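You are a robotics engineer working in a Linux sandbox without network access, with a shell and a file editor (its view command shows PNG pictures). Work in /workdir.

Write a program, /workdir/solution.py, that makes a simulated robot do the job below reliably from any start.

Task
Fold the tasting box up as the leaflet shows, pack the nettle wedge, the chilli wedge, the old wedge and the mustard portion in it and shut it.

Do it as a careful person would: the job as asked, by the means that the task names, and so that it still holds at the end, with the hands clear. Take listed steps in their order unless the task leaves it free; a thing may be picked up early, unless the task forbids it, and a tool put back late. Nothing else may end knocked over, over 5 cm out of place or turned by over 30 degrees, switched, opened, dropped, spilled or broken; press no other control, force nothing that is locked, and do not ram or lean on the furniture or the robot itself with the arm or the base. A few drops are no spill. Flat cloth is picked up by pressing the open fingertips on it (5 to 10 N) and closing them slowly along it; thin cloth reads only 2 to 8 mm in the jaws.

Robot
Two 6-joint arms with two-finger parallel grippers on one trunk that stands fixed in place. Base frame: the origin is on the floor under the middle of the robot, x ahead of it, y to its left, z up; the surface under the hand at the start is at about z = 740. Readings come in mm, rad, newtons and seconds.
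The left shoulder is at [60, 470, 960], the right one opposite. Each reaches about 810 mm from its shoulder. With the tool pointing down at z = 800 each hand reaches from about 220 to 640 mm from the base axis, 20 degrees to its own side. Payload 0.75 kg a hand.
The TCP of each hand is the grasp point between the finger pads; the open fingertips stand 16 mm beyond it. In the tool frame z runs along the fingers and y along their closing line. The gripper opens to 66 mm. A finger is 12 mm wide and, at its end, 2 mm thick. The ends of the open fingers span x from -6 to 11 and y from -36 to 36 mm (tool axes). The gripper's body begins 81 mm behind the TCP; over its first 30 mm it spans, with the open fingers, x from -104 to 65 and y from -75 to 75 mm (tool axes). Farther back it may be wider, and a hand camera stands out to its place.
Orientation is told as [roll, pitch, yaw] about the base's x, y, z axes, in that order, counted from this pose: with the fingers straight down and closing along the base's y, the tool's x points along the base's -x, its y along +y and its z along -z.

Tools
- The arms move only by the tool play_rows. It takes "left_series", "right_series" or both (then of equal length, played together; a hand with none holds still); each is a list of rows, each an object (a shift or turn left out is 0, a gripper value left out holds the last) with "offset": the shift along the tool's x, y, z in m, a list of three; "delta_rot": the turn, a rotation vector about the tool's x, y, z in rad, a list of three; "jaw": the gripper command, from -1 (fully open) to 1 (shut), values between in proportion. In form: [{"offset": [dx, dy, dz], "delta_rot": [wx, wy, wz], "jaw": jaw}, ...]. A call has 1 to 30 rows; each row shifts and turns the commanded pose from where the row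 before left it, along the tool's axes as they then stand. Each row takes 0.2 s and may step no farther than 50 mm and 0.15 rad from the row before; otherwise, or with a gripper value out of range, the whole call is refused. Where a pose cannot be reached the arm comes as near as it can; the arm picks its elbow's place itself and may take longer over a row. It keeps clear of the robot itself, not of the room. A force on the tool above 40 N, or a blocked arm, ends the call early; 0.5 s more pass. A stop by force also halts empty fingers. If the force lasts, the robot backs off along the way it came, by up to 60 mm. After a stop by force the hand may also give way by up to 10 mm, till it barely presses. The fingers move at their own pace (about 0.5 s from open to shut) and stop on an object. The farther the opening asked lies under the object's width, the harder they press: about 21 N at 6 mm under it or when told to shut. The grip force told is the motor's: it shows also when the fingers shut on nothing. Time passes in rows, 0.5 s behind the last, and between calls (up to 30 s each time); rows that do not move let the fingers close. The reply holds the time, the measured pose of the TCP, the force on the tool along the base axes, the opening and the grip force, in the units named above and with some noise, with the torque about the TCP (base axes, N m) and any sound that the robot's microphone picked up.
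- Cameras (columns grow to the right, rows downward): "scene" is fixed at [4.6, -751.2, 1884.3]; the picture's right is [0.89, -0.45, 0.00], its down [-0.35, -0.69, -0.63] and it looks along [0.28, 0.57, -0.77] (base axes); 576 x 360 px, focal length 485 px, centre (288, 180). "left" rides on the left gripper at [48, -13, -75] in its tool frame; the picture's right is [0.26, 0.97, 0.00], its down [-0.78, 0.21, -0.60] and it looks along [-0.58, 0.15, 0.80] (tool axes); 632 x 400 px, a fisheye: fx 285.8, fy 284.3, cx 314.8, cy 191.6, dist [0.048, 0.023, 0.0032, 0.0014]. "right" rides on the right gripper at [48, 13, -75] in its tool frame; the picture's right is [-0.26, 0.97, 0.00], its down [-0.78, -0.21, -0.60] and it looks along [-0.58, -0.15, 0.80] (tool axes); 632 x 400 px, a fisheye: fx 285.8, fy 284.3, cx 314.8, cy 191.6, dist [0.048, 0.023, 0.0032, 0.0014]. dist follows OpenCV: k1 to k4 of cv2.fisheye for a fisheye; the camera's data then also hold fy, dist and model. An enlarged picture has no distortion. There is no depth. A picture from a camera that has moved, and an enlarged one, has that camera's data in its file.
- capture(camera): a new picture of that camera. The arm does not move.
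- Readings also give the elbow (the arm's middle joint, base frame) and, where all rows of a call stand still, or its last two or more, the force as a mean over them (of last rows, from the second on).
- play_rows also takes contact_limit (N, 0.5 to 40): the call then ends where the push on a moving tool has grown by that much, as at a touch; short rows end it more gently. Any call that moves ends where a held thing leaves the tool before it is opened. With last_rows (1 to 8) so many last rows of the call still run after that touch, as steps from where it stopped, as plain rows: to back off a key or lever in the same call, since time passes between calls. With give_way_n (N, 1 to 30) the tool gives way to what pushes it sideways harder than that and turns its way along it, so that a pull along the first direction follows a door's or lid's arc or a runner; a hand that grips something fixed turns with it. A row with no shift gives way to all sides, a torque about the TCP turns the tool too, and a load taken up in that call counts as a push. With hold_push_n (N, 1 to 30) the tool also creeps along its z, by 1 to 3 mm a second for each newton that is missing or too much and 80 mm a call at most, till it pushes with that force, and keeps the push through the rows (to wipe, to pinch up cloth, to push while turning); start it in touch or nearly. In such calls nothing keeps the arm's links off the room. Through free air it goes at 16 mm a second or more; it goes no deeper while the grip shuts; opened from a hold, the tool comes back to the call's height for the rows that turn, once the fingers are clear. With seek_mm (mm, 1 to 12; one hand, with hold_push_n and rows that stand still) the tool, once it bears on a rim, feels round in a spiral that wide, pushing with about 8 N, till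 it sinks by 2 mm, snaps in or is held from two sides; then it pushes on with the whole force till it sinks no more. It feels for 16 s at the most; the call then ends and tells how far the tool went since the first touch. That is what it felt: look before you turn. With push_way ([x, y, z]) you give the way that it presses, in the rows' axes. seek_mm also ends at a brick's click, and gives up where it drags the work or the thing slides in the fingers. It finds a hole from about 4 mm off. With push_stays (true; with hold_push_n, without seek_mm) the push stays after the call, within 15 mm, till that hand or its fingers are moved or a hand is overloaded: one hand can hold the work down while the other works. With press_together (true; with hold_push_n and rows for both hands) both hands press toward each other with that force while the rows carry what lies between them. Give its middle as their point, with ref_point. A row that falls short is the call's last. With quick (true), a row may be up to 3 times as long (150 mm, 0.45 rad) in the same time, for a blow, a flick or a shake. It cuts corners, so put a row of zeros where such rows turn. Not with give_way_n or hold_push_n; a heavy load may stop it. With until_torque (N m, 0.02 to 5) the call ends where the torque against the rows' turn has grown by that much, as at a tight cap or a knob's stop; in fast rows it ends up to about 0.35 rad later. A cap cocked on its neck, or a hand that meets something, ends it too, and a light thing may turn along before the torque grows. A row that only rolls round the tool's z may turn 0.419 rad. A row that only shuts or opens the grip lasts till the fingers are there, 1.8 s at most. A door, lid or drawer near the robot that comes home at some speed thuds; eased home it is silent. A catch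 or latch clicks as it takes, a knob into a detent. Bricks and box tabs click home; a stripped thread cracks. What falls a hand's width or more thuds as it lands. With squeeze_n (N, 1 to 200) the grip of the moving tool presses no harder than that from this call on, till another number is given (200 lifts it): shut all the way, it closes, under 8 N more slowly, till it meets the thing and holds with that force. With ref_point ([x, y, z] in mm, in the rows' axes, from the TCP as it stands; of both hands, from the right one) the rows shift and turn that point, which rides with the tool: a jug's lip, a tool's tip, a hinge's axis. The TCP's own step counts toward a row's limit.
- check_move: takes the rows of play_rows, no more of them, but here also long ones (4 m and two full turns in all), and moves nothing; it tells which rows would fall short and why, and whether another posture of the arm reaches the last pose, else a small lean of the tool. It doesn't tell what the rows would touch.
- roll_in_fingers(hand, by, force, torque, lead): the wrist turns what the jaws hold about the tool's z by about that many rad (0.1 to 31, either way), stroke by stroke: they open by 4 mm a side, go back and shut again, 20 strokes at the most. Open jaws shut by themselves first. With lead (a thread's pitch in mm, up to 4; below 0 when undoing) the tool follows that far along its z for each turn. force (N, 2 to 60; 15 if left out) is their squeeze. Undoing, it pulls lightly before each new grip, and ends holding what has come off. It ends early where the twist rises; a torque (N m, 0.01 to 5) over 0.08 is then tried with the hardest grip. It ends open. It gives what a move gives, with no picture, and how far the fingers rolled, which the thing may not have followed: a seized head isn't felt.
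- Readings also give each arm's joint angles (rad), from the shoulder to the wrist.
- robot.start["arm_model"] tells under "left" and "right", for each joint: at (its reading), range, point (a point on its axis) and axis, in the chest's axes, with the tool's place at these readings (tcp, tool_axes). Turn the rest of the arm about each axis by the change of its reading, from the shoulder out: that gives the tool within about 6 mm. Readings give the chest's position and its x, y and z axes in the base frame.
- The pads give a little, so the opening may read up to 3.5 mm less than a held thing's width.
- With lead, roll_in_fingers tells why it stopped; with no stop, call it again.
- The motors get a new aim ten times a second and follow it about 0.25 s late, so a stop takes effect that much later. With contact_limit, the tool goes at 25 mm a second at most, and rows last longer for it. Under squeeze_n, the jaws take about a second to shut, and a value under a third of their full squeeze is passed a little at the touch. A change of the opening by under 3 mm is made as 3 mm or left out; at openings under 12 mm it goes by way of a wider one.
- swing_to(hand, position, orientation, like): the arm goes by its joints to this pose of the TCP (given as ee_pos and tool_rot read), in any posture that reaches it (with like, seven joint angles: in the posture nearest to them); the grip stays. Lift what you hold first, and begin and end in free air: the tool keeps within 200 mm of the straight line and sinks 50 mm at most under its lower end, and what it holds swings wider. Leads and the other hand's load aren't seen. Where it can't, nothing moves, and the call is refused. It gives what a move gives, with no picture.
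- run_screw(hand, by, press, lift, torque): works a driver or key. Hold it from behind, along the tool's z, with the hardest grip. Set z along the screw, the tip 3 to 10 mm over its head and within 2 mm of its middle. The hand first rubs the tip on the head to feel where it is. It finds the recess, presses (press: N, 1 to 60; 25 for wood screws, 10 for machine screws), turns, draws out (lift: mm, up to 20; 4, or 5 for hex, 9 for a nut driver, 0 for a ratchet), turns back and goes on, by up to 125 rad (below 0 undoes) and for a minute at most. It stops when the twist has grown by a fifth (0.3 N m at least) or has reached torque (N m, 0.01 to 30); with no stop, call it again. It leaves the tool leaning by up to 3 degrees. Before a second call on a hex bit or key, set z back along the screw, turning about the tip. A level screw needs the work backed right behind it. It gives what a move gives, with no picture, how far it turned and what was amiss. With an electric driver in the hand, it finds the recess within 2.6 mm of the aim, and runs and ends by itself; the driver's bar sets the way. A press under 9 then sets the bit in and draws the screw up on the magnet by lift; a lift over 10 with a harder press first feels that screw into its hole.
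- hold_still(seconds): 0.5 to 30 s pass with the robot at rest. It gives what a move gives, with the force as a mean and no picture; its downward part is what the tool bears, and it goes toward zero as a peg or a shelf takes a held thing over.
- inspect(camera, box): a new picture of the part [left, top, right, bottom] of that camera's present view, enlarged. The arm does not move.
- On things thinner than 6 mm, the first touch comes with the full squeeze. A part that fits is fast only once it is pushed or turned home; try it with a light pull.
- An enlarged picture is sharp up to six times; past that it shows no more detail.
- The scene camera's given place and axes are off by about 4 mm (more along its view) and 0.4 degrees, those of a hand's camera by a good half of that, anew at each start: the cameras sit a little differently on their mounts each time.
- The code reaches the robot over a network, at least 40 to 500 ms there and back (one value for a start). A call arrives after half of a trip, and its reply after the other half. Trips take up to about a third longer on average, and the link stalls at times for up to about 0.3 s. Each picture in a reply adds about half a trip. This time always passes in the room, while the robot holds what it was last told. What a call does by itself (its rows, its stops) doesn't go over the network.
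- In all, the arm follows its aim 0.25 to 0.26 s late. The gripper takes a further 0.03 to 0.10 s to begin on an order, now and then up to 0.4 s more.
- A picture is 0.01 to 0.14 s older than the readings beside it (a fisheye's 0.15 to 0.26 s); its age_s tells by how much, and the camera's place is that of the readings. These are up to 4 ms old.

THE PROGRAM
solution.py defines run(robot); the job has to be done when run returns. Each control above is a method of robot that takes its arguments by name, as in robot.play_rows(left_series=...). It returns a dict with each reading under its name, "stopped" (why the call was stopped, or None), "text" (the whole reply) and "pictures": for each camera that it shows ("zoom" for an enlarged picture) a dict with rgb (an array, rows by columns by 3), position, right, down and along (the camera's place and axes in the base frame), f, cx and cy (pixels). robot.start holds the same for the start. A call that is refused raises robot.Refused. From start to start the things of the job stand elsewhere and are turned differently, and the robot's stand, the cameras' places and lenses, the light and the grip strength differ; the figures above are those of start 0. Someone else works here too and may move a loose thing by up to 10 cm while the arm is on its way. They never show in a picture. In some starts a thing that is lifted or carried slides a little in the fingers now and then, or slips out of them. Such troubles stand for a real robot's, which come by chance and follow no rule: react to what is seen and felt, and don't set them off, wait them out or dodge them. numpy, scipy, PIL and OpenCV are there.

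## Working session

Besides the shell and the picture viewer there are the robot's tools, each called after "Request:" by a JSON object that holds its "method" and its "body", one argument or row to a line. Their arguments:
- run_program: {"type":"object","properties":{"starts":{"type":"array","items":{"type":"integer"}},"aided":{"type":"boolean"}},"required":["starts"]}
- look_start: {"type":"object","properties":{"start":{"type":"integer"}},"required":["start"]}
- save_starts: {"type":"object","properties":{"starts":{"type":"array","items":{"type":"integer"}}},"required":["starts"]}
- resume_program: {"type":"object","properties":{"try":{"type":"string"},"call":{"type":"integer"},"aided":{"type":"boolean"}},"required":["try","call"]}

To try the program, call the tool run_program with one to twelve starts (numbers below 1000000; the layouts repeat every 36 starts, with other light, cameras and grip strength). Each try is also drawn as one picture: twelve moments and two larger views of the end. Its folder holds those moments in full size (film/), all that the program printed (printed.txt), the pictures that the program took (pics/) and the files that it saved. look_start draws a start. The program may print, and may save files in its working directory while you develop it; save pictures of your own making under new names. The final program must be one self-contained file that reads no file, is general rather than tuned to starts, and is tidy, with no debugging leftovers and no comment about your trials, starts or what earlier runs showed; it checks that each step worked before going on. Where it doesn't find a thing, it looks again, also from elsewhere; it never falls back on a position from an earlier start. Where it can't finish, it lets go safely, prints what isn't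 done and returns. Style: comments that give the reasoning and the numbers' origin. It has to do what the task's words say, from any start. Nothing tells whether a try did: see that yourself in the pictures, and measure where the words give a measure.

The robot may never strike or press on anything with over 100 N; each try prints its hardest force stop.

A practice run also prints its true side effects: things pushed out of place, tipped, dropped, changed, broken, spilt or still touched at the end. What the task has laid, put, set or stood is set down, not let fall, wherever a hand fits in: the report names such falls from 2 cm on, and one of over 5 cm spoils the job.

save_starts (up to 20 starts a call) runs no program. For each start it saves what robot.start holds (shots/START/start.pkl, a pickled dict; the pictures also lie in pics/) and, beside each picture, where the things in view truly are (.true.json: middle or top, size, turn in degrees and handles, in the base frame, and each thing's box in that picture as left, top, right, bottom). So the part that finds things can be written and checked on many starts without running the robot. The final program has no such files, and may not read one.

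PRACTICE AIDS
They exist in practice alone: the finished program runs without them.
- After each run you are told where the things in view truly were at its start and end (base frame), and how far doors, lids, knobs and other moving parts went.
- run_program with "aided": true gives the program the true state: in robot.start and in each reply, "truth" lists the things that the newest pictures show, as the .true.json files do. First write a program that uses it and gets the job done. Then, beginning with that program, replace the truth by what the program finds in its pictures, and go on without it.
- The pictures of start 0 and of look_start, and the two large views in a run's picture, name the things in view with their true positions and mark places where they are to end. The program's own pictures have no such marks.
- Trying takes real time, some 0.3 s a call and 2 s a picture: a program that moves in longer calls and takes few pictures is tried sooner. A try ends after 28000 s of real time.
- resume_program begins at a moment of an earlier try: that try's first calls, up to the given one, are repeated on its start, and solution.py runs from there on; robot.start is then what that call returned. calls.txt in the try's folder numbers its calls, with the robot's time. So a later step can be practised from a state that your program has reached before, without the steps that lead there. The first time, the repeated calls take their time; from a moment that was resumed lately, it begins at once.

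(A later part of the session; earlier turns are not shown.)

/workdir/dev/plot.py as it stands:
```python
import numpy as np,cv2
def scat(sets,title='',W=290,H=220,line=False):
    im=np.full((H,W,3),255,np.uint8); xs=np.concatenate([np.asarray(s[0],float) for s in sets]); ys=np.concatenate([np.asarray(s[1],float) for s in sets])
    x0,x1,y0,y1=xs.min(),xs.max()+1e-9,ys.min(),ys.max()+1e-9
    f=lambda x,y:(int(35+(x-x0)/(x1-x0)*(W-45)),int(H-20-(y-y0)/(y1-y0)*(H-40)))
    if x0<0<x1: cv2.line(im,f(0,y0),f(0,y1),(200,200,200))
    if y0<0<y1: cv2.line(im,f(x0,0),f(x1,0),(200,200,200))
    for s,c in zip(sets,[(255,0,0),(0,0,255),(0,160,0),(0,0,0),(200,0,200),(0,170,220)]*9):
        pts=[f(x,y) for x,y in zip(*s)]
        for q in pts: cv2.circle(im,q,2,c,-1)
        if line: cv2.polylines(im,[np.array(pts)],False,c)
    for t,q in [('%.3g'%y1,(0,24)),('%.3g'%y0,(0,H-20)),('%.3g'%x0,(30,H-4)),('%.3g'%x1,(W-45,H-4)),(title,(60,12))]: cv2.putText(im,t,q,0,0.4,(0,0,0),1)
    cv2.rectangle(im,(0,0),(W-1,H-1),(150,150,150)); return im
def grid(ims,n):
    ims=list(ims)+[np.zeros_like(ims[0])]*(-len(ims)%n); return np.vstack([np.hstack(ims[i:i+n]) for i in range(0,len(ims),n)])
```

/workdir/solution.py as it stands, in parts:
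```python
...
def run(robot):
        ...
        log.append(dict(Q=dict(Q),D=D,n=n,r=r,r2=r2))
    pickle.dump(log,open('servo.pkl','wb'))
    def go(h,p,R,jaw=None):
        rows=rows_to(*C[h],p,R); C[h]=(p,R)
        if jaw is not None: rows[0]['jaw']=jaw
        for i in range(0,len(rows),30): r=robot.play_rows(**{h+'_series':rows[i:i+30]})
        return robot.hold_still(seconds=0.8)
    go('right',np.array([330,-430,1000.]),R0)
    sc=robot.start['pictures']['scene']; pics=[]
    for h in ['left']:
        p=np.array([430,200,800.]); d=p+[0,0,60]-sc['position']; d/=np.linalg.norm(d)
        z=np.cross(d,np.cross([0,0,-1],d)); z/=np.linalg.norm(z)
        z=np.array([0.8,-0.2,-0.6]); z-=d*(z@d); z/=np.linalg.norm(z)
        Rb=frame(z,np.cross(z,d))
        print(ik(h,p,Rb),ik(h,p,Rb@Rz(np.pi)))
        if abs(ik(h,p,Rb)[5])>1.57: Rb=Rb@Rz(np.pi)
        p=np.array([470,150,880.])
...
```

View /workdir/dev/v.png

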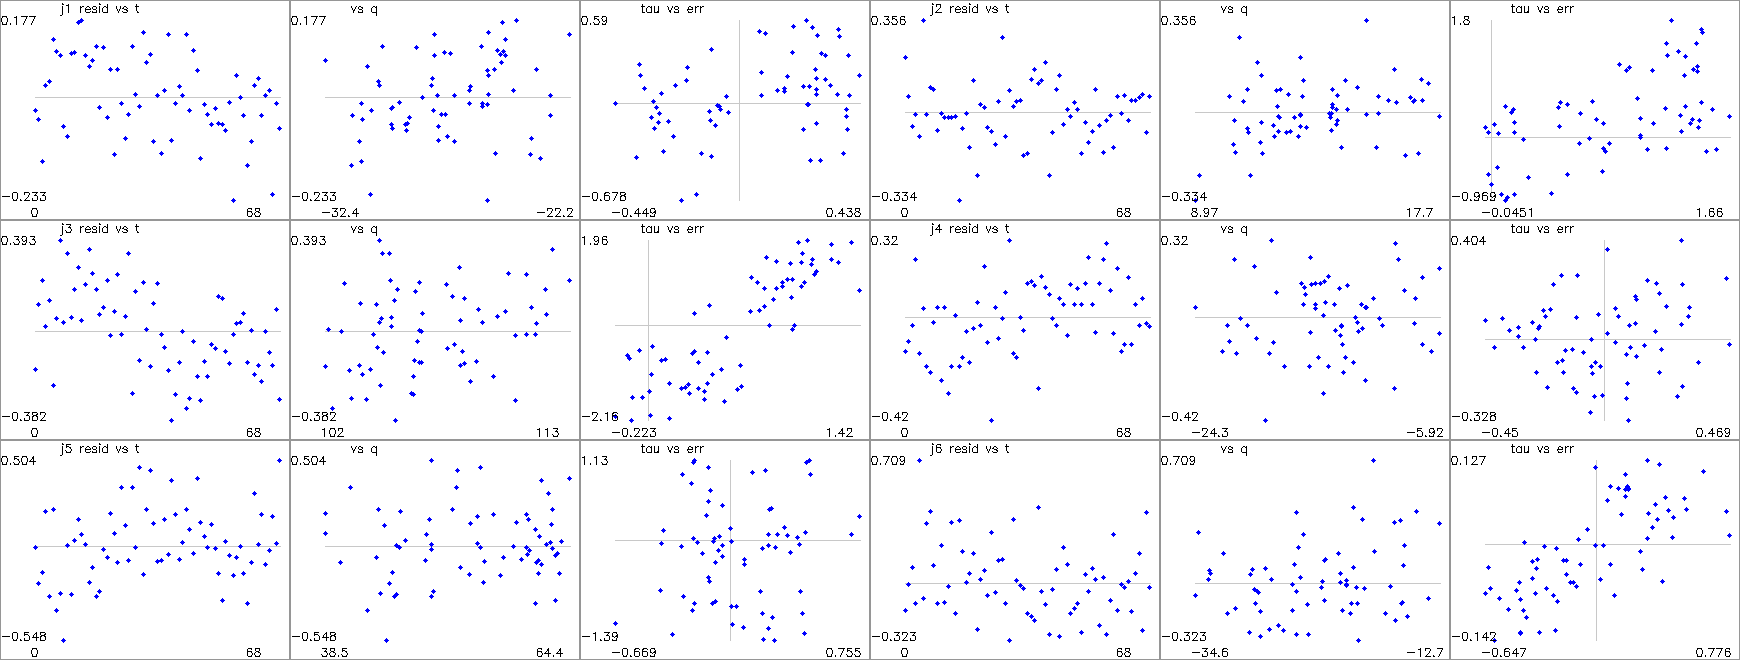

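View /workdir/dev/v2.png

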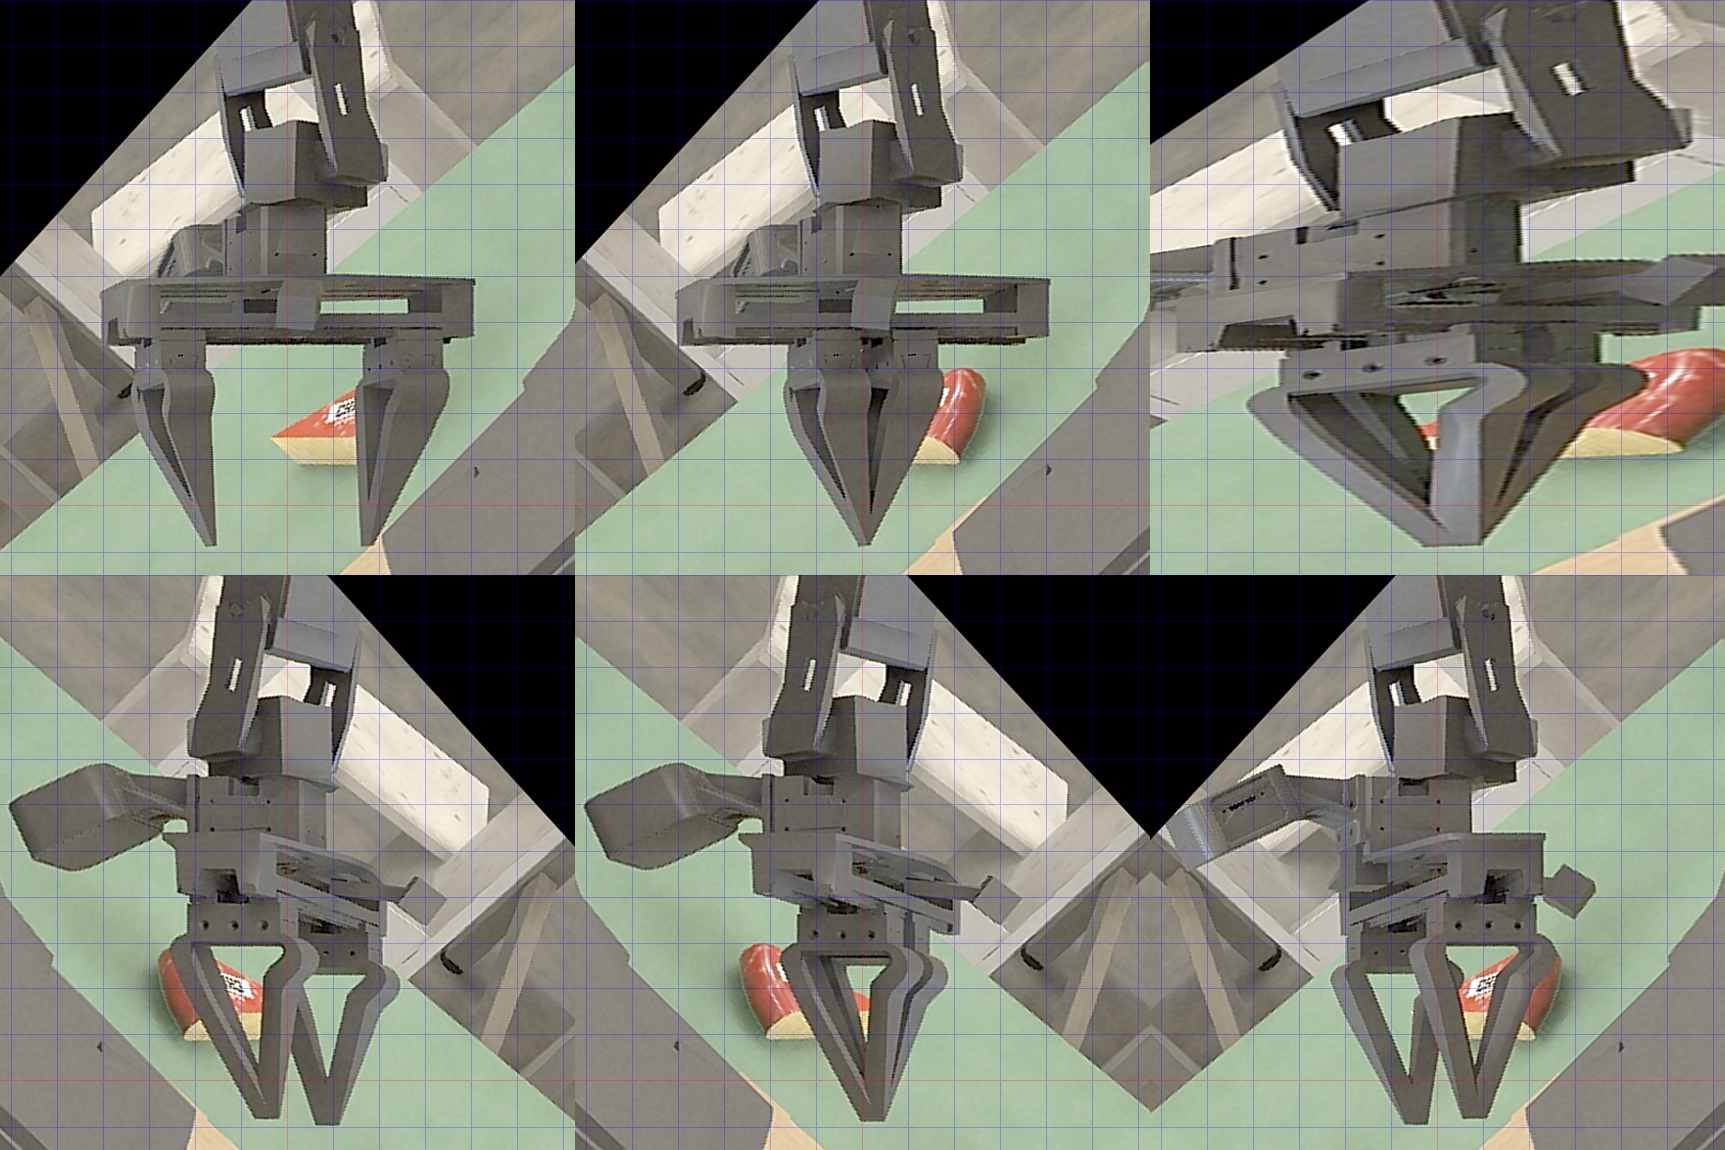

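```bash
cd /workdir
mkdir -p dev/src dev/exp
cat > dev/src/10_base.py <<'E'
"""Fold the tasting box, pack it and shut it."""
import cv2
import numpy as np
from scipy.ndimage import map_coordinates
from scipy.spatial.transform import Rotation

TABLE = 740.0            # height of the table top (mm), from the task sheet
UP = np.array([0.0, 0.0, 1.0])
rad, deg = np.radians, np.degrees


class Trouble(Exception):
    """A step did not work, and trying again would not help."""


# ---------------------------------------------------------------------------------------------
# Poses are 4 x 4 matrices in mm.
# ---------------------------------------------------------------------------------------------

def vec(*a):
    return np.array(a, float)


def unit(v):
    v = np.asarray(v, float)
    return v / (np.linalg.norm(v, axis=-1, keepdims=True) + 1e-12)


def turn(w):
    """Rotation matrix of a rotation vector."""
    return cv2.Rodrigues(np.array(w, float))[0]


def turn_of(R):
    return Rotation.from_matrix(R).as_rotvec()


def pose(p=(0, 0, 0), R=None):
    T = np.eye(4)
    T[:3, 3] = p
    if R is not None:
        T[:3, :3] = R
    return T


def inverse(T):
    return pose(-T[:3, :3].T @ T[:3, 3], T[:3, :3].T)


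def apply(T, X):
    return np.asarray(X, float) @ T[:3, :3].T + T[:3, 3]


def about(point, w):
    """The turn by the rotation vector w about a point."""
    R = turn(w)
    return pose(point - R @ point, R)


def small(x, point=np.zeros(3)):
    """A correction of x[:3] mm and x[3:] degrees about a point."""
    return pose(x[:3]) @ about(point, rad(x[3:]))


def flat(x, y, yaw):
    """The frame of something that lies on the table."""
    return pose((x, y, TABLE), turn(UP * yaw))


def between(A, B, s):
    return pose(A[:3, 3] + s * (B[:3, 3] - A[:3, 3]),
                A[:3, :3] @ turn(s * turn_of(A[:3, :3].T @ B[:3, :3])))


def gap(A, B):
    """Distance (mm) and angle (rad) between two poses."""
    return (np.linalg.norm(A[:3, 3] - B[:3, 3]),
            np.linalg.norm(turn_of(A[:3, :3].T @ B[:3, :3])))
E
cat > dev/src/20_arm.py <<'E'


# ---------------------------------------------------------------------------------------------
# The arms
# ---------------------------------------------------------------------------------------------

HANDS = ("left", "right")
TOOL_DOWN = np.diag([-1.0, 1.0, -1.0])      # the tool's axes at roll = pitch = yaw = 0
UPPER_ARM = vec(59.5, 0, 300)               # link lengths, from robot.start["arm_model"]
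FOREARM, WRIST_TO_TCP = 300.0, 199.8
Q_MIN = vec(-3.054, -1.815, 0.035, -3.054, -1.833, -3.054)
Q_MAX = vec(3.054, 1.222, 3.107, 3.054, 2.199, 3.054)
TIP = vec(2.5, 0, 16)                       # middle of the shut fingertips, in the tool frame
# Each joint stops short of its command by its friction and sags under gravity (both measured
# in free air). Adding these to the command cuts the tool's error from 8 mm to about 2 mm.
LAG = rad([0.27, 0.62, 0.41, 0.15, 0.18, 0.30])
SAG = rad([0.0, 0.85, 0.48, 0.0, 0.15, 0.0])


def about_y(a):
    c, s = np.cos(a), np.sin(a)
    return np.array([[c, 0, s], [0, 1, 0], [-s, 0, c]])


def about_z(a):
    c, s = np.cos(a), np.sin(a)
    return np.array([[c, -s, 0], [s, c, 0], [0, 0, 1]])


class Arm:
    """Kinematics and state of one arm.

    `nominal` poses are those that the robot reads and is commanded in. True poses follow from
    them by `error`: six joint offsets, the pose of the arm's foot and that of its camera.
    """

    def __init__(self, name, start):
        self.name = name
        self.side = 1 if name == "left" else -1
        self.shoulder = vec(60, 470 * self.side, 960)
        self.signs = vec(-self.side, 1, 1, -self.side, 1, -self.side)
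        self.error = np.zeros(18)
        self.read(start)
        self.mount = inverse(self.nominal(self.q)) @ camera_pose(start["pictures"][name])
        self.aim = self.q.copy()            # where the joints are meant to be
        self.way = np.zeros(6)              # the way each joint last went, -1 to 1
        self.sag = SAG.copy()
        self.command = self.nominal(self.q - SAG)
        self.jaw = 66.0

    def read(self, reply):
        name = self.name
        R = Rotation.from_euler("xyz", reply[name + "_tool_rot"]).as_matrix() @ TOOL_DOWN
        joints = np.array(reply[name + "_joint angles"])[[0, 1, 3, 4, 5, 6]] * self.signs
        # The pose is read more finely than the joints, but fixes them badly near a singularity.
        q = self.joints_for(pose(reply[name + "_ee_pos"], R), joints)
        self.q = q if q is not None and np.abs(q - joints).max() < 0.005 else joints
        self.width = reply[name + "_gripper_width"]
        self.force = np.array(reply[name + "_wrist_force"])

    def links(self, q):
        """Elbow, wrist and the tool's axes."""
        A = about_z(q[0]) @ about_y(q[1])
        B = A @ about_y(q[2])
        elbow = self.shoulder + A @ UPPER_ARM
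        return elbow, elbow + B[:, 2] * FOREARM, B @ about_z(q[3]) @ about_y(q[4]) @ about_z(q[5])

    def nominal(self, q):
        _, wrist, R = self.links(q)
        return pose(wrist + R[:, 2] * WRIST_TO_TCP, R)

    def joints_for(self, T, near):
        """Elbow-up joints for a nominal pose, the wrist as near as can be to `near`."""
        w = T[:3, 3] - WRIST_TO_TCP * T[:3, 2] - self.shoulder
        upper, crook = np.linalg.norm(UPPER_ARM), np.arctan2(UPPER_ARM[0], UPPER_ARM[2])
        c = (w @ w - upper ** 2 - FOREARM ** 2) / (2 * upper * FOREARM)
        if abs(c) > 1:
            return None
        bend = np.arccos(c)
        q1 = np.arctan2(w[1], w[0])
        q2 = (np.arctan2(np.hypot(w[0], w[1]), w[2]) - crook
              - np.arctan2(FOREARM * np.sin(bend), upper + FOREARM * c))
        q3 = bend + crook
        M = (about_z(q1) @ about_y(q2 + q3)).T @ T[:3, :3]
        both = [vec(q1, q2, q3, np.arctan2(s * M[1, 2], s * M[0, 2]),
                    s * np.arccos(np.clip(M[2, 2], -1, 1)), np.arctan2(s * M[2, 1], -s * M[2, 0]))
                for s in (1, -1)]
        return both[0] if near is None else min(both, key=lambda q: np.abs(q - near).sum())

    def tool(self, q=None, error=None):
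        """The tool's true pose."""
        e = self.error if error is None else error
        return small(e[6:12], self.shoulder) @ self.nominal((self.q if q is None else q) + rad(e[:6]))

    def camera(self, q, error=None):
        e = self.error if error is None else error
        return self.tool(q, e) @ self.mount @ small(e[12:])

    def tip(self):
        return apply(self.tool(), TIP)

    def solve(self, T, near=None):
        """The joints, as they are read, that put the tool truly at T; None if there are none."""
        offsets = rad(self.error[:6])
        q = self.joints_for(inverse(small(self.error[6:12], self.shoulder)) @ T,
                            None if near is None else near + offsets)
        if q is None:
            return None
        q = q - offsets
        # With the elbow straighter than 0.2 rad, the allowance for friction would be out of reach.
        fits = (q > Q_MIN + 0.03).all() and (q < Q_MAX - 0.03).all() and q[2] > 0.4
        return q if fits else None

    def row(self, q, jaw):
        """The row that takes the joints to q. It moves this arm's book-keeping on."""
        self.way = np.clip(self.way + (q - self.aim) / rad(0.08), -1, 1)
        self.aim = q
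        command = self.nominal(q + LAG * self.way - self.sag)
        step = inverse(self.command) @ command
        self.command = command
        row = {"offset": (step[:3, 3] / 1000).tolist(), "delta_rot": turn_of(step[:3, :3]).tolist()}
        if jaw is not None and jaw != self.jaw:
            self.jaw = jaw
            row["jaw"] = float(np.clip(1 - jaw / 33, -1, 1))
        return row
E
cat > dev/src/30_vision.py <<'E'


# ---------------------------------------------------------------------------------------------
# Pictures
# ---------------------------------------------------------------------------------------------

def camera_pose(picture):
    R = np.stack([picture["right"], picture["down"], picture["along"]], 1)
    return pose(picture["position"], Rotation.from_matrix(R).as_matrix())


class View:
    """A picture, the true pose T of its camera, and the colour measures taken from it."""

    def __init__(self, picture, T):
        self.lens = {k: picture[k] for k in ("f", "fy", "cx", "cy", "dist") if k in picture}
        self.T = T
        self.rgb = cv2.GaussianBlur(picture["rgb"].astype(np.float32), (0, 0), 0.7)
        self.light = self.rgb.sum(2)
        # Red against green: brown card reads about +0.06, the green table -0.12, greys near 0.
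        self.red = (self.rgb[..., 0] - self.rgb[..., 1]) / (self.light + 30)

    def project(self, X, T=None):
        T = self.T if T is None else T
        Y = (X - T[:3, 3]) @ T[:3, :3]
        lens = self.lens
        if lens.get("dist") is not None:
            r = np.hypot(Y[..., 0], Y[..., 1]) + 1e-9
            t = np.arctan2(r, Y[..., 2])
            s = t * np.polyval(np.r_[lens["dist"][::-1], 1], t * t) / r
        else:
            s = 1 / np.maximum(Y[..., 2], 1.0)
        return np.stack([lens["f"] * Y[..., 0] * s + lens["cx"],
                         lens.get("fy", lens["f"]) * Y[..., 1] * s + lens["cy"]], -1)

    def sample(self, image, px):
        """The image's values at pixels; nan outside it."""
        return map_coordinates(image, [px[..., 1] - 0.5, px[..., 0] - 0.5], order=1, cval=np.nan)
E
cat > dev/src/40_blank.py <<'E'


# ---------------------------------------------------------------------------------------------
# The flat blank: finding it, and calibrating the arms and cameras on it
# ---------------------------------------------------------------------------------------------
# The box frame has its origin on the table under the middle of the box's floor. Its u axis
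# points away from the robot and v to the robot's left, where the front wall is.

CARD = 2.8               # thickness of the card (mm)
# Half of the outline (u, v), measured in pictures and scaled by the floor's 183 x 193 mm.
HALF_OUTLINE = [
    (34, 209.4), (35, 212.4), (66, 212.4), (67, 209.4), (86.5, 209.4), (89, 156.4), (89, 149.6),
    (91.5, 149.6), (91.5, 96.5), (94, 96.5), (94, 154), (133, 154), (143.2, 134), (143.2, 93.2),
    (145, 93.2), (145, -93.2), (143.2, -93.2), (143.2, -133), (133, -153), (94, -153),
    (94, -96.5), (91.5, -96.5), (91.5, -149.5), (87, -149.5), (87, -154.3), (100, -158),
    (112, -170), (122, -184), (132.4, -203), (132.4, -307.6), (87, -326), (87, -332.7),
    (82.5, -332.7), (70.5, -377.3)]
OUTLINE = np.vstack([HALF_OUTLINE, (np.array(HALF_OUTLINE) * [-1, 1])[::-1]])


def outline_points(step=4.0):
    """Points along the blank's outline and the outward normals there, without the narrow cuts."""
    points, normals = [], []
    for a, b in zip(OUTLINE, np.roll(OUTLINE, -1, 0)):
        length, along = np.linalg.norm(b - a), unit(b - a)
        if length < 9 or (a[0] == b[0] and 90 < abs(a[0]) < 95):
            continue
        for s in np.arange(3, length - 2.9, step):
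            points.append([*(a + along * s), 0])
            normals.append([-along[1], along[0], 0])
    return np.array(points), np.array(normals)


RIM, RIM_OUT = outline_points()


def find_edges(view, X, along, out, reach):
    """Look for the border from card to table across each of the edge points X.

    Gives the pixels found, the normals searched along, and which searches found a border.
    """
    px = view.project(X)
    tangent = view.project(X + along) - px
    normal = unit(np.stack([-tangent[:, 1], tangent[:, 0]], 1))
    normal *= np.sign((normal * (view.project(X + out) - px)).sum(1))[:, None]
    steps = np.arange(-reach - 3, reach + 3.01, 0.5)
    red = view.sample(view.red, px[:, None] + normal[:, None] * steps[None, :, None])
    drop = np.nan_to_num(red[:, 5:-7] - red[:, 7:-5])
    score = drop * ((red[:, :-12] > 0.025) & (red[:, 12:] < -0.045))
    rows, best = np.arange(len(px)), score.argmax(1)
    found = (score[rows, best] > 0.01) & (best > 0) & (best < score.shape[1] - 1)
    best = np.clip(best, 1, score.shape[1] - 2)
    a, b, c = (drop[rows, best + k] for k in (-1, 0, 1))
    shift = steps[best + 6] + 0.5 * np.clip(0.5 * (a - c) / (a - 2 * b + c - 1e-9), -1, 1)
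    return px + normal * shift[:, None], normal, found


def match_outline(view, blank, reach):
    """Outline points (box frame) that the view shows, with their pixels and normals."""
    X = RIM.copy()
    # Seen from outside, the card's lower edge borders on the table; from inside, its upper edge.
    X[:, 2] = np.where(((apply(inverse(blank), view.T[:3, 3]) - X) * RIM_OUT).sum(1) > 0, 0, CARD)
    out = RIM_OUT @ blank[:3, :3].T
    px, normal, found = find_edges(view, apply(blank, X), np.cross(UP, out), out, reach)
    return X[found], px[found], normal[found]


def robust_fit(residuals, x, prior, spread, scale, rounds=4):
    """Gauss-Newton with Cauchy weights of the given scale, and a prior on every parameter."""
    x = np.array(x, float)
    for _ in range(rounds):
        r = residuals(x)
        J = np.stack([(residuals(x + d) - r) / 1e-3 for d in np.eye(len(x)) * 1e-3], 1)
        w = 1 / (1 + (r / scale) ** 2) / scale ** 2
        H = J.T @ (J * w[:, None]) + np.diag(1 / spread ** 2)
        x -= np.linalg.solve(H, J.T @ (w * r) + (x - prior) / spread ** 2)
    return x, np.linalg.inv(H)


def table_map(view, image, height=0.0, cell=4.0):
    """An image laid onto the table's plane: the cells' x and y, and the values."""
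    x, y = np.meshgrid(np.arange(100, 900, cell), np.arange(-760, 760, cell), indexing="ij")
    X = np.stack([x, y, np.full_like(x, TABLE + height)], -1)
    return x, y, view.sample(image, view.project(X))


def search_blank(views):
    """Rough place (x, y, yaw) of the flat blank: card inside its outline and table around it."""
    evidence = 0
    for view in views:
        x, y, red = table_map(view, view.red)
        light = table_map(view, view.light)[2]
        evidence = evidence + ((red > 0.03) & (light > 150)) * 1.0 - (red < -0.045)
    best = (-np.inf, None)
    for yaw in rad(np.arange(-60, 61, 2)):
        corners = (OUTLINE @ about_z(yaw)[:2, :2].T / 4 + 110)[:, ::-1]
        shape = cv2.fillPoly(np.zeros((221, 221), np.uint8), [np.round(corners).astype(np.int32)], 1)
        kernel = 2.0 * shape - cv2.dilate(shape, np.ones((13, 13), np.uint8))
        score = cv2.filter2D(evidence.astype(np.float32), -1, kernel.astype(np.float32),
                             borderType=cv2.BORDER_CONSTANT) / shape.sum() / len(views)
        at = np.unravel_index(score.argmax(), score.shape)
        if score[at] > best[0]:
            best = (score[at], vec(x[at], y[at], yaw))
    return best


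def fit_blank(views, place, reaches=(24, 12, 6, 3, 3)):
    """Refine the blank's place in calibrated views. Also gives how many outline points fit."""
    start = place * [1, 1, 100]
    x = start
    for reach in reaches:
        seen = [(v, *match_outline(v, flat(x[0], x[1], x[2] / 100), reach)) for v in views]

        def residuals(x):
            blank = flat(x[0], x[1], x[2] / 100)
            return np.concatenate([((v.project(apply(blank, X)) - px) * n).sum(1)
                                   for v, X, px, n in seen])

        x, _ = robust_fit(residuals, x, start, vec(30, 30, 10), max(0.5, reach / 6))
    return x / [1, 1, 100], int((np.abs(residuals(x)) < 1).sum())


def lock_on(view, blank):
    """Match the outline in a view whose camera may be 20 mm and 6 degrees off its given pose."""
    given, centre = view.T, apply(view.T, (0, 0, 90))     # the errors turn about the fingertips
    x = np.zeros(6)
    for reach in (45, 30, 16, 8, 4, 3):
        view.T = small(x, centre) @ given
        X, px, normal = match_outline(view, blank, reach)
        if len(X) < 30:
            view.T = given
            return None

        def residuals(x):
            return ((view.project(apply(blank, X), small(x, centre) @ given) - px) * normal).sum(1)

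        x, _ = robust_fit(residuals, x, np.zeros(6), vec(4, 4, 4, 1.5, 1.5, 1.5), max(0.5, reach / 6))
    view.T = given
    return (X, px, normal) if np.median(np.abs(residuals(x))) < 0.5 else None


# Spreads of the errors, from the task sheet: joint offsets (degrees), then the arm's foot, the
# hand camera and the scene camera (mm and degrees).
ARM_SPREAD = vec(1, 1, 1, 3, 3, 3, 6, 6, 6, 0.5, 0.5, 0.5, 2.5, 2.5, 5, 0.3, 0.3, 0.3)
SCENE_SPREAD = vec(4, 4, 8, 0.4, 0.4, 0.4)


def adjust(arms, shots, scene, place):
    """Fit all errors and the blank's place to matched outlines.

    `shots` are (hand or None for the scene camera, joints, view, matches). Gives the median
    misfit of each shot in pixels, the scene camera's pose and the blank's place.
    """
    def unpack(x):
        errors = {"left": x[:18], "right": x[18:36]}
        cameras = [arms[h].camera(q, errors[h]) if h else scene @ small(x[36:42])
                   for h, q, _, _ in shots]
        return errors, cameras, flat(x[42], x[43], rad(x[44]))

    def misfits(x):
        _, cameras, blank = unpack(x)
        return [((view.project(apply(blank, X), T) - px) * n).sum(1)
                for T, (_, _, view, (X, px, n)) in zip(cameras, shots)]

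    prior = np.r_[np.zeros(42), place[:2], deg(place[2])]
    # Neighbouring outline points share their errors, so the priors get the weight of ten.
    spread = np.r_[ARM_SPREAD, ARM_SPREAD, SCENE_SPREAD, 50, 50, 10] / 3
    x = prior.copy()
    for scale in (20, 5, 1.5, 0.6, 0.5):
        x, _ = robust_fit(lambda x: np.concatenate(misfits(x)), x, prior, spread, scale, rounds=2)
    for hand, error in unpack(x)[0].items():
        arms[hand].error = error
    return ([np.median(np.abs(r)) for r in misfits(x)], scene @ small(x[36:42]),
            vec(x[42], x[43], rad(x[44])))
E
cat > dev/src/50_robot.py <<'E'


# ---------------------------------------------------------------------------------------------
# Moving and looking
# ---------------------------------------------------------------------------------------------

def grip_axes(pointing, closing):
    """The tool's axes with the fingers pointing one way and closing along (nearly) another."""
    z = unit(pointing)
    y = unit(closing - z * (np.asarray(closing) @ z))
    return np.stack([np.cross(y, z), y, z], 1)


def tip_at(point, R, tip=TIP):
    """The tool's pose that puts a point of the fingers at a point."""
    return pose(np.asarray(point, float) - R @ tip, R)


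class Rig:
    """The robot, with its errors taken out."""

    def __init__(self, robot):
        self.robot = robot
        self.arms = {hand: Arm(hand, robot.start) for hand in HANDS}
        self.scene_picture = robot.start["pictures"]["scene"]
        self.scene = camera_pose(self.scene_picture)

    def note(self, reply):
        for arm in self.arms.values():
            arm.read(reply)
        return reply

    def swing(self, hand, T):
        """Go to T through free air. Afterwards the robot's own command is known exactly."""
        arm = self.arms[hand]
        q = arm.solve(T)
        goal = arm.nominal(q - arm.sag)
        angles = Rotation.from_matrix(goal[:3, :3] @ TOOL_DOWN).as_euler("xyz")
        like = np.insert(q * arm.signs, 2, 0.0)
        self.note(self.robot.swing_to(hand=hand, position=goal[:3, 3].tolist(),
                                      orientation=angles.tolist(), like=like.tolist()))
        arm.command, arm.aim, arm.way = goal, q, np.zeros(6)

    def play(self, tracks, **options):
        """Play one track of (joints, jaw) for each hand named; the shorter one waits at its end."""
        count = max(len(track) for track in tracks.values())
        for first in range(0, count, 30):
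            series = {}
            for hand, track in tracks.items():
                steps = [track[min(i, len(track) - 1)] for i in range(first, min(first + 30, count))]
                series[hand + "_series"] = [self.arms[hand].row(*step) for step in steps]
            reply = self.note(self.robot.play_rows(**series, **options))
            if reply["stopped"]:
                raise Trouble("a move was stopped: " + str(reply["stopped"]))
        return reply

    def track(self, hand, poses, step=30.0, jaw=None):
        """Joints along straight lines through the poses, `step` mm of the fingertips to a row."""
        arm = self.arms[hand]
        q, shift = arm.aim, pose(TIP)
        last, track = arm.tool(q) @ shift, []
        for goal in poses:
            goal, opening = goal if isinstance(goal, tuple) else (goal, jaw)
            goal = goal @ shift
            distance, angle = gap(last, goal)
            count = max(1, int(np.ceil(max(distance / step, angle / 0.11))))
            for i in range(1, count + 1):
                q = arm.solve(between(last, goal, i / count) @ inverse(shift), q)
                if q is None:
                    raise Trouble(f"the {hand} hand cannot reach {np.round(goal[:3, 3])}")
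                track.append((q, opening))
            last = goal
        return track

    def go(self, hand, *poses, step=30.0, jaw=None, **options):
        return self.play({hand: self.track(hand, poses, step, jaw)}, **options)

    def go_both(self, left, right, step=30.0):
        return self.play({"left": self.track("left", left, step), "right": self.track("right", right, step)})

    def settle(self, hand, within=1.0, tries=4):
        """In free air, close in on the pose last aimed at, and learn the sag from what is left."""
        arm = self.arms[hand]
        for _ in range(tries):
            if np.linalg.norm(arm.tip() - apply(arm.tool(arm.aim), TIP)) < within:
                break
            miss = arm.aim - arm.q
            # A joint that has to go on the way it came only needs a little more command; one that
            # has to go back has to cross its whole band of friction.
            arm.way = np.where(np.abs(miss) > rad(0.1), np.sign(miss), arm.way)
            arm.sag = SAG + np.clip(arm.sag - SAG - 0.5 * miss, -rad(1), rad(1))
            self.play({hand: [(arm.aim, None)] * 2})

    def look(self, hand):
        """A view from a hand's camera, once the arm is at rest."""
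        self.note(self.robot.hold_still(seconds=0.5))
        arm = self.arms[hand]
        return View(self.robot.capture(camera=hand)["pictures"][hand], arm.camera(arm.q))

    def overview(self, points=None):
        """A view from the scene camera, enlarged to the points if there are any."""
        if points is None:
            return View(self.robot.capture(camera="scene")["pictures"]["scene"], self.scene)
        px = View(self.scene_picture, self.scene).project(np.asarray(points))
        size = self.scene_picture["rgb"].shape[1::-1]
        low = np.clip(px.min(0) - 6, 0, np.subtract(size, 40))
        high = np.clip(px.max(0) + 6, low + 40, size)
        reply = self.robot.inspect(camera="scene", box=[int(v) for v in (*low, *high)])
        return View(reply["pictures"]["zoom"], self.scene)

    def rest_pose(self, hand):
        """High up on the hand's own side, out of the scene camera's way."""
        return tip_at((330, 400 * self.arms[hand].side, 960), TOOL_DOWN)

    def calibration_poses(self, hand, blank):
        """Poses over the blank that move every joint and keep much of the outline in view."""
        arm = self.arms[hand]
        middle = apply(blank, (0, 40 if hand == "left" else -190, 0))
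        poses = []
        # Tips' shift out from the robot and toward the hand's side, height, tilt toward the
        # other side, tilt away from the robot, and roll of the hand (degrees).
        for out, aside, height, across, away, roll in (
                (-70, 30, 190, 0, -15, 0), (-20, 60, 150, 35, -15, 30), (-60, 40, 110, 45, 0, 80),
                (10, 0, 130, 25, 25, 130), (-30, 20, 170, 10, 20, 85), (-90, -60, 120, 20, -20, 20),
                (-60, -40, 90, 35, -10, -35), (-20, -20, 140, 30, 10, -90), (-90, 50, 100, 5, -25, -30)):
            point = middle + (out, aside * arm.side, height)
            point[0] = np.clip(point[0], 310, 470)
            R = turn(rad([-across * arm.side, -away, 0])) @ about_z(rad(roll) * arm.side) @ TOOL_DOWN
            for _ in range(12):
                q = arm.solve(tip_at(point, R))
                if q is not None and q[2] > 0.6:
                    poses.append(tip_at(point, R))
                    break
                point += 15 * unit((arm.shoulder - point) * (1, 1, 0))
        return poses

    def blank_views(self, blank):
        """Two enlarged scene views, one of each half of the blank."""
        corners = np.c_[OUTLINE, np.zeros(len(OUTLINE))]
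        return [self.overview(apply(blank, part * (1.15, 1.1, 1)))
                for part in (corners[corners[:, 1] > -160], corners[corners[:, 1] < -90])]

    def find_blank(self):
        """The flat blank's place, from the scene camera."""
        score, place = search_blank([self.overview()])
        if score < 0.35:
            raise Trouble("the flat blank is not to be seen")
        return fit_blank(self.blank_views(flat(*place)), place)[0]

    def calibrate(self):
        """Learn the arms' and cameras' errors from views of the flat blank; gives its place."""
        for hand in HANDS:
            self.swing(hand, self.rest_pose(hand))
        for _ in range(3):
            place = self.find_blank()
            blank = flat(*place)
            shots = [(None, None, view, lock_on(view, blank)) for view in self.blank_views(blank)]
            for hand, arm in self.arms.items():
                for T in self.calibration_poses(hand, blank):
                    self.go(hand, T, step=40)
                    view = self.look(hand)
                    shots.append((hand, arm.q, view, lock_on(view, blank)))
                self.go(hand, self.rest_pose(hand), step=40)
            # The views only belong together if nobody has moved the blank meanwhile.
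            if np.abs((self.find_blank() - place) * (1, 1, 300)).max() > 1.5:
                continue
            shots = [shot for shot in shots if shot[3] is not None]
            given = camera_pose(self.scene_picture)
            misfit, self.scene, place = adjust(self.arms, shots, given, place)
            shots = [shot for shot, m in zip(shots, misfit) if m < 0.8]
            if all(sum(shot[0] == hand for shot in shots) >= 5 for hand in HANDS):
                misfit, self.scene, place = adjust(self.arms, shots, given, place)
                print('cal', len(shots), np.round(misfit, 2), [np.round(a.error, 1) for a in self.arms.values()])
                return place
        raise Trouble("the arms could not be calibrated on the blank")
E
cat > dev/src/90_dev.py <<'E'


# ======================= DEV ONLY =======================
import pickle, json, os
np.set_printoptions(precision=1, suppress=True, linewidth=220)
class Tap:
    def __init__(s, robot): s._r = robot; s.n = 0; s.last = robot.start; s.start = robot.start; s.Refused = robot.Refused; s.truth = {}; s.log = []
    def __getattr__(s, name):
        f = getattr(s._r, name)
        def call(**k):
            s.n += 1
            r = f(**k)
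            if 'left_ee_pos' in r: s.last = r
            for t in r.get('truth') or []: s.truth[t['name'].replace('tasting box ', '')] = dict(t, n=s.n)
            snd = [l for l in r['text'].split('\n') if 'sound' in l.lower() or 'heard' in l.lower() or 'click' in l.lower()]
            if snd or r['stopped']: print('   call', s.n, name, snd, r['stopped'])
            return r
        return call
def checkpoint(obj, name, **extra):
    rig = getattr(obj, 'rig', obj); tap = rig.robot; rig.robot = None
    pickle.dump((obj, tap.n, extra), open(f'ck_{name}.pkl', 'wb')); rig.robot = tap
    print(f'CHECKPOINT {name} call {tap.n}')
def restore(robot, path):
    class U(pickle.Unpickler):
        def find_class(s, m, n): return globals()[n] if n in globals() and 'numpy' not in m else super().find_class(m, n)
    obj, n, extra = U(open(path, 'rb')).load(); rig = getattr(obj, 'rig', obj); rig.robot = Tap(robot); rig.robot.n = n
    return obj, extra
SHORT = {'right side': 'nS', 'left side': 'fS', 'right front ear': 'nFE', 'left front ear': 'fFE', 'right back ear': 'nBE', 'left back ear': 'fBE', 'front wall': 'FW', 'wall top': 'WT', 'inner wall': 'IW', 'back wall': 'BW', 'lid': 'LID', 'right lid wing': 'nW', 'left lid wing': 'fW', 'lid flap': 'FL'}
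def tr(rig):
    t = rig.robot.truth; b = t.get('tasting box')
    return (f"box {b['centre']} {(b['yaw'])%360-180:.0f} t{b['tilt']} " if b else '') + ' '.join(f"{v}={t[k]['now']:.0f}" + ('' if t[k]['n'] == rig.robot.n else '?') for k, v in SHORT.items() if k in t and abs(t[k]['now']) > 0.5)
def snap(rig, name, B, lo=(-170, -200, 0), hi=(170, 230, 130)):
    pts = apply(B, [(a, b, c) for a in (lo[0], hi[0]) for b in (lo[1], hi[1]) for c in (lo[2], hi[2])])
    v = rig.overview(pts); im = np.clip(v.rgb[..., ::-1], 0, 255).astype('u1').copy()
    cv2.putText(im, name, (4, 16), 0, 0.55, (0, 255, 255), 1); cv2.imwrite(f'snap_{rig.robot.n:04d}.png', im)
    return v
def st(rig, hand, B, tag=''):
    a = rig.arms[hand]; Bi = inverse(B)
    print(tag, hand[0], 'aim', apply(Bi, apply(a.tool(a.aim), TIP)), 'tip', apply(Bi, a.tip()), 'w', a.width, 'F', B[:3, :3].T @ a.force, tr(rig))
E
cat > dev/build.sh <<'E'
#!/bin/bash
cd /workdir; cat dev/src/*.py $1 > solution.py; python3 -m py_compile solution.py
E
chmod +x dev/build.sh
cat > dev/snaps.py <<'E'
import sys,glob,cv2,numpy as np
exec(open('/workdir/dev/plot.py').read())
d=sys.argv[1] if len(sys.argv)>1 and sys.argv[1]!='-' else sorted(glob.glob('/workdir/runs/*'))[-1]
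fs=sorted(glob.glob(d+'/snap_*.png')); fs=eval('fs['+sys.argv[2]+']') if len(sys.argv)>2 else fs
n=int(sys.argv[3]) if len(sys.argv)>3 else 3; w=int(sys.argv[4]) if len(sys.argv)>4 else 480
cv2.imwrite('/workdir/dev/v.png',grid([cv2.resize(cv2.imread(f),(w,w*5//8),interpolation=cv2.INTER_AREA) for f in fs],n))
E
cat > dev/exp/e1.py <<'E'
def run(robot):
    rig = Rig(Tap(robot)); place = rig.calibrate(); print(place[:2], deg(place[2]), tr(rig))
    B = flat(*place); checkpoint(rig, 'cal', B=B)
    for hand in HANDS:
        a = rig.arms[hand]; R = B[:3, :3] @ grip_axes((0, -0.6 * a.side, -0.8), vec(a.side, 0, 0))
        if R[2, 0] > 0: R = R @ about_z(np.pi)
        for p in [(0, 40 * a.side, 60), (-60, 60 * a.side, 40), (-50, 30 * a.side, 20), (40, 30 * a.side, 20), (40, 40 * a.side, 12)]:
            rig.go(hand, tip_at(apply(B, p), R), jaw=0); st(rig, hand, B); n = rig.robot.n; rig.settle(hand); st(rig, hand, B, f' settled {rig.robot.n-n}')
        for z in (8, 4, 0, -4, -8, -16, -24):
            rig.go(hand, tip_at(apply(B, (40, 40 * a.side, z)), R)); st(rig, hand, B, 'press')
        v = rig.look(hand)
        rig.go(hand, tip_at(apply(B, (40, 40 * a.side, 60)), R), rig.rest_pose(hand))
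E
dev/build.sh dev/exp/e1.py
```

```text
(no output)
```

Request:
{"method": "run_program", "body": {
  "starts": [33],
  "aided": true
}}

```text
start 33: the program crashed; ended at 23 s after 22 calls; force stops 0; side effects: none; picture: runs/007_start33/film.png
truly, at the start (base frame, mm): tasting box middle [382.0, 36.0, 741.0], turned 179.0 degrees; nettle wedge middle [610.0, 443.0, 752.0], turned -72.0 degrees; tasting box inside top [381.0, 34.0, 743.0], turned 179.0 degrees; chilli wedge middle [277.0, 322.0, 752.0], turned -84.0 degrees; old wedge middle [648.0, -295.0, 752.0], turned 108.0 degrees; mustard portion middle [619.0, -426.0, 752.0], turned 146.0 degrees; tasting box wall top middle [385.0, 189.0, 741.0], turned to -0.0 degrees (shut 90.0, open 0.0); tasting box inner wall middle [386.0, 218.0, 741.0], turned to -0.0 degrees (shut 90.0, open 0.0); tasting box front wall middle [385.0, 159.0, 741.0], turned to -0.0 degrees (shut 90.0, open 0.0); tasting box right front ear middle [267.0, 161.0, 741.0], turned to -0.0 degrees (shut 90.0, open 0.0); tasting box left front ear middle [503.0, 156.0, 741.0], turned to -0.0 degrees (shut 90.0, open 0.0); tasting box right side middle [263.0, 39.0, 741.0], turned to 0.0 degrees (shut 90.0, open 0.0); tasting box left side middle [500.0, 33.0, 741.0], turned to 0.0 degrees (shut 90.0, open 0.0); tasting box right back ear middle [261.0, -84.0, 741.0], turned to 0.0 degrees (shut 90.0, open 0.0); tasting box back wall middle [378.0, -87.0, 741.0], turned to -0.0 degrees (shut 90.0, open 0.0); tasting box right lid wing middle [268.0, -206.0, 741.0], turned to 0.0 degrees (shut 90.0, open 0.0)
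truly, at the end (base frame, mm): tasting box middle [382.0, 36.0, 741.0], turned 179.0 degrees; nettle wedge middle [610.0, 443.0, 752.0], turned -72.0 degrees; tasting box inside top [381.0, 34.0, 743.0], turned 179.0 degrees; chilli wedge middle [277.0, 322.0, 752.0], turned -84.0 degrees; old wedge middle [648.0, -295.0, 752.0], turned 108.0 degrees; mustard portion middle [619.0, -426.0, 752.0], turned 146.0 degrees; tasting box front wall middle [385.0, 159.0, 741.0], turned to -0.0 degrees (shut 90.0, open 0.0); tasting box wall top middle [385.0, 189.0, 741.0], turned to -0.0 degrees (shut 90.0, open 0.0); tasting box right front ear middle [267.0, 161.0, 741.0], turned to -0.0 degrees (shut 90.0, open 0.0); tasting box right side middle [263.0, 39.0, 741.0], turned to 0.0 degrees (shut 90.0, open 0.0); tasting box inner wall middle [386.0, 218.0, 741.0], turned to -0.0 degrees (shut 90.0, open 0.0); tasting box left front ear middle [503.0, 156.0, 741.0], turned to -0.0 degrees (shut 90.0, open 0.0); tasting box left side middle [500.0, 33.0, 741.0], turned to 0.0 degrees (shut 90.0, open 0.0); tasting box lid flap middle [373.0, -319.0, 741.0], turned to 0.0 degrees (shut 90.0, open 0.0); tasting box back wall middle [378.0, -87.0, 741.0], turned to -0.0 degrees (shut 90.0, open 0.0); tasting box right back ear middle [261.0, -84.0, 741.0], turned to 0.0 degrees (shut 90.0, open 0.0)
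truly, parts that move: tasting box wall top turns from 90 (shut) to 0 (open) degrees: -0 at the start, -0 to -0 on the way, -0 at the end; tasting box inner wall turns from 90 (shut) to 0 (open) degrees: -0 at the start, -0 to -0 on the way, -0 at the end; tasting box front wall turns from 90 (shut) to 0 (open) degrees: -0 at the start, -0 to -0 on the way, -0 at the end; tasting box right front ear turns from 90 (shut) to 0 (open) degrees: -0 at the start, -0 to -0 on the way, -0 at the end; tasting box left front ear turns from 90 (shut) to 0 (open) degrees: -0 at the start, -0 to -0 on the way, -0 at the end; tasting box right side turns from 90 (shut) to 0 (open) degrees: 0 at the start, 0 to 0 on the way, 0 at the end; tasting box left side turns from 90 (shut) to 0 (open) degrees: 0 at the start, 0 to 0 on the way, 0 at the end; tasting box right back ear turns from 90 (shut) to 0 (open) degrees: 0 at the start, 0 to 0 on the way, 0 at the end
Traceback (most recent call last):
  File "solution.py", line 631, in run
    rig = Rig(Tap(robot)); place = rig.calibrate(); print(place[:2], deg(place[2]), tr(rig))
                                   ~~~~~~~~~~~~~^^
  File "solution.py", line 575, in calibrate
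    self.go(hand, T, step=40)
    ~~~~~~~^^^^^^^^^^^^^^^^^^
  File "solution.py", line 491, in go
    return self.play({hand: self.track(hand, poses, step, jaw)}, **options)
                            ~~~~~~~~~~^^^^^^^^^^^^^^^^^^^^^^^^
  File "solution.py", line 485, in track
    raise Trouble(f"the {hand} hand cannot reach {np.round(goal[:3, 3])}")
<run_path>.Trouble: the left hand cannot reach [310.  12. 860.]
```

```bash
cd /workdir; python3 - <<'E'
s=open('dev/src/50_robot.py').read()
s=s.replace('''    def go(self, hand''','''    def joint_track(self, hand, poses, jaw=None):
        """Joints moving evenly through the poses: for free air, where it never meets a limit."""
        arm = self.arms[hand]
        last, track = arm.aim, []
        for goal in poses:
            q = arm.solve(goal)
            if q is None:
                raise Trouble(f"the {hand} hand cannot reach {np.round(goal[:3, 3])}")
            way = [arm.nominal(last + (q - last) * s) for s in np.linspace(0, 1, 13)]
            distance, angle = 12 * np.max([gap(a, b) for a, b in zip(way, way[1:])], 0)
            count = max(1, int(np.ceil(max(distance / 35, angle / 0.11, np.abs(q - last).max() / 0.15))))
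            track += [(last + (q - last) * (i + 1) / count, jaw) for i in range(count)]
            last = q
        return track

    def travel(self, hand, *poses, jaw=None):
        return self.play({hand: self.joint_track(hand, poses, jaw)})

    def go(self, hand''')
s=s.replace("self.go(hand, T, step=40)","self.travel(hand, T)").replace("self.go(hand, self.rest_pose(hand), step=40)","self.travel(hand, self.rest_pose(hand))")
open('dev/src/50_robot.py','w').write(s)
s=open('dev/src/90_dev.py').read()
s=s.replace("    pickle.dump((obj","    import sys, types; m = types.ModuleType(__name__); m.__dict__.update(globals()); sys.modules[__name__] = m\n    pickle.dump((obj")
open('dev/src/90_dev.py','w').write(s)
E
dev/build.sh dev/exp/e1.py; python3 - <<'E'
exec(open('/workdir/solution.py').read())
class F: start=pickle.load(open('/workdir/shots/33/start.pkl','rb'))
rig=Rig(F)
for pl in [(382,36,0),(350,127,.28),(422,-38,-.6),(477,76,-.15)]:
  for h in HANDS:
    print(pl,h); 
    print(np.array([np.r_[deg(rig.arms[h].solve(T)),T[:3,3]] for T in rig.calibration_poses(h,flat(*pl))]).round().astype(int).tolist()) if pl[0] in (382,477) else None
E
```

```text
(382, 36, 0) left
[[-50, 26, 76, -11, 87, -48, 319, 106, 945], [-31, 21, 102, -45, 61, -37, 368, 146, 901], [-37, 16, 125, -78, 35, -52, 322, 129, 860], [-51, 18, 109, 12, 18, 168, 384, 84, 882], [-57, 14, 102, 15, 46, -151, 347, 101, 924], [-50, 36, 77, -31, 68, -57, 318, 22, 873], [-46, 29, 100, -49, 42, 24, 327, 44, 843], [-49, 19, 103, -23, 30, 58, 359, 62, 895], [-44, 33, 87, -21, 77, -6, 319, 126, 854]]
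(382, 36, 0) right
[[43, 16, 93, 10, 83, 40, 319, -184, 945], [20, 15, 110, 43, 64, 27, 368, -224, 901], [25, 11, 134, 75, 42, 43, 322, -207, 860], [43, 10, 122, 5, 13, 168, 384, -162, 882], [50, 3, 116, -13, 41, 143, 347, -179, 924], [43, 26, 94, 32, 64, 48, 318, -100, 873], [38, 22, 113, 53, 43, -36, 327, -122, 843], [41, 10, 117, 33, 29, -75, 359, -140, 895], [36, 25, 101, 19, 73, -3, 319, -204, 854]]
(350, 127, 0.28) left
(350, 127, 0.28) right
(422, -38, -0.6) left
(422, -38, -0.6) right
(477, 76, -0.15) left
[[-38, 36, 59, -9, 96, -38, 420, 146, 945], [-21, 33, 81, -40, 73, -36, 469, 185, 901], [-24, 25, 109, -64, 46, -57, 423, 169, 860], [-40, 22, 102, -9, 20, -162, 462, 124, 882], [-43, 20, 92, 8, 47, -132, 448, 141, 924], [-40, 42, 66, -29, 77, -52, 400, 62, 873], [-34, 37, 84, -44, 54, 26, 428, 83, 843], [-36, 27, 90, -28, 40, 72, 460, 101, 895], [-34, 40, 73, -18, 86, 0, 402, 166, 854]]
(477, 76, -0.15) right
[[41, 31, 69, 10, 92, 40, 385, -142, 945], [22, 28, 90, 41, 69, 35, 434, -182, 901], [26, 21, 116, 68, 43, 54, 389, -165, 860], [41, 21, 104, 7, 20, 165, 451, -120, 882], [46, 16, 98, -10, 45, 137, 413, -137, 924], [43, 38, 74, 30, 72, 52, 366, -58, 873], [37, 33, 92, 46, 50, -27, 393, -80, 843], [39, 23, 97, 28, 36, -70, 426, -98, 895], [37, 35, 82, 19, 81, 1, 367, -162, 854]]
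```

```bash
cd /workdir; sed -i 's/(10, 0, 130, 25, 25, 130), (-30, 20, 170, 10, 20, 85)/(10, 20, 130, 35, 10, 110), (-30, 20, 170, 10, 10, 60)/' dev/src/50_robot.py; dev/build.sh dev/exp/e1.py
```

```text
(no output)
```

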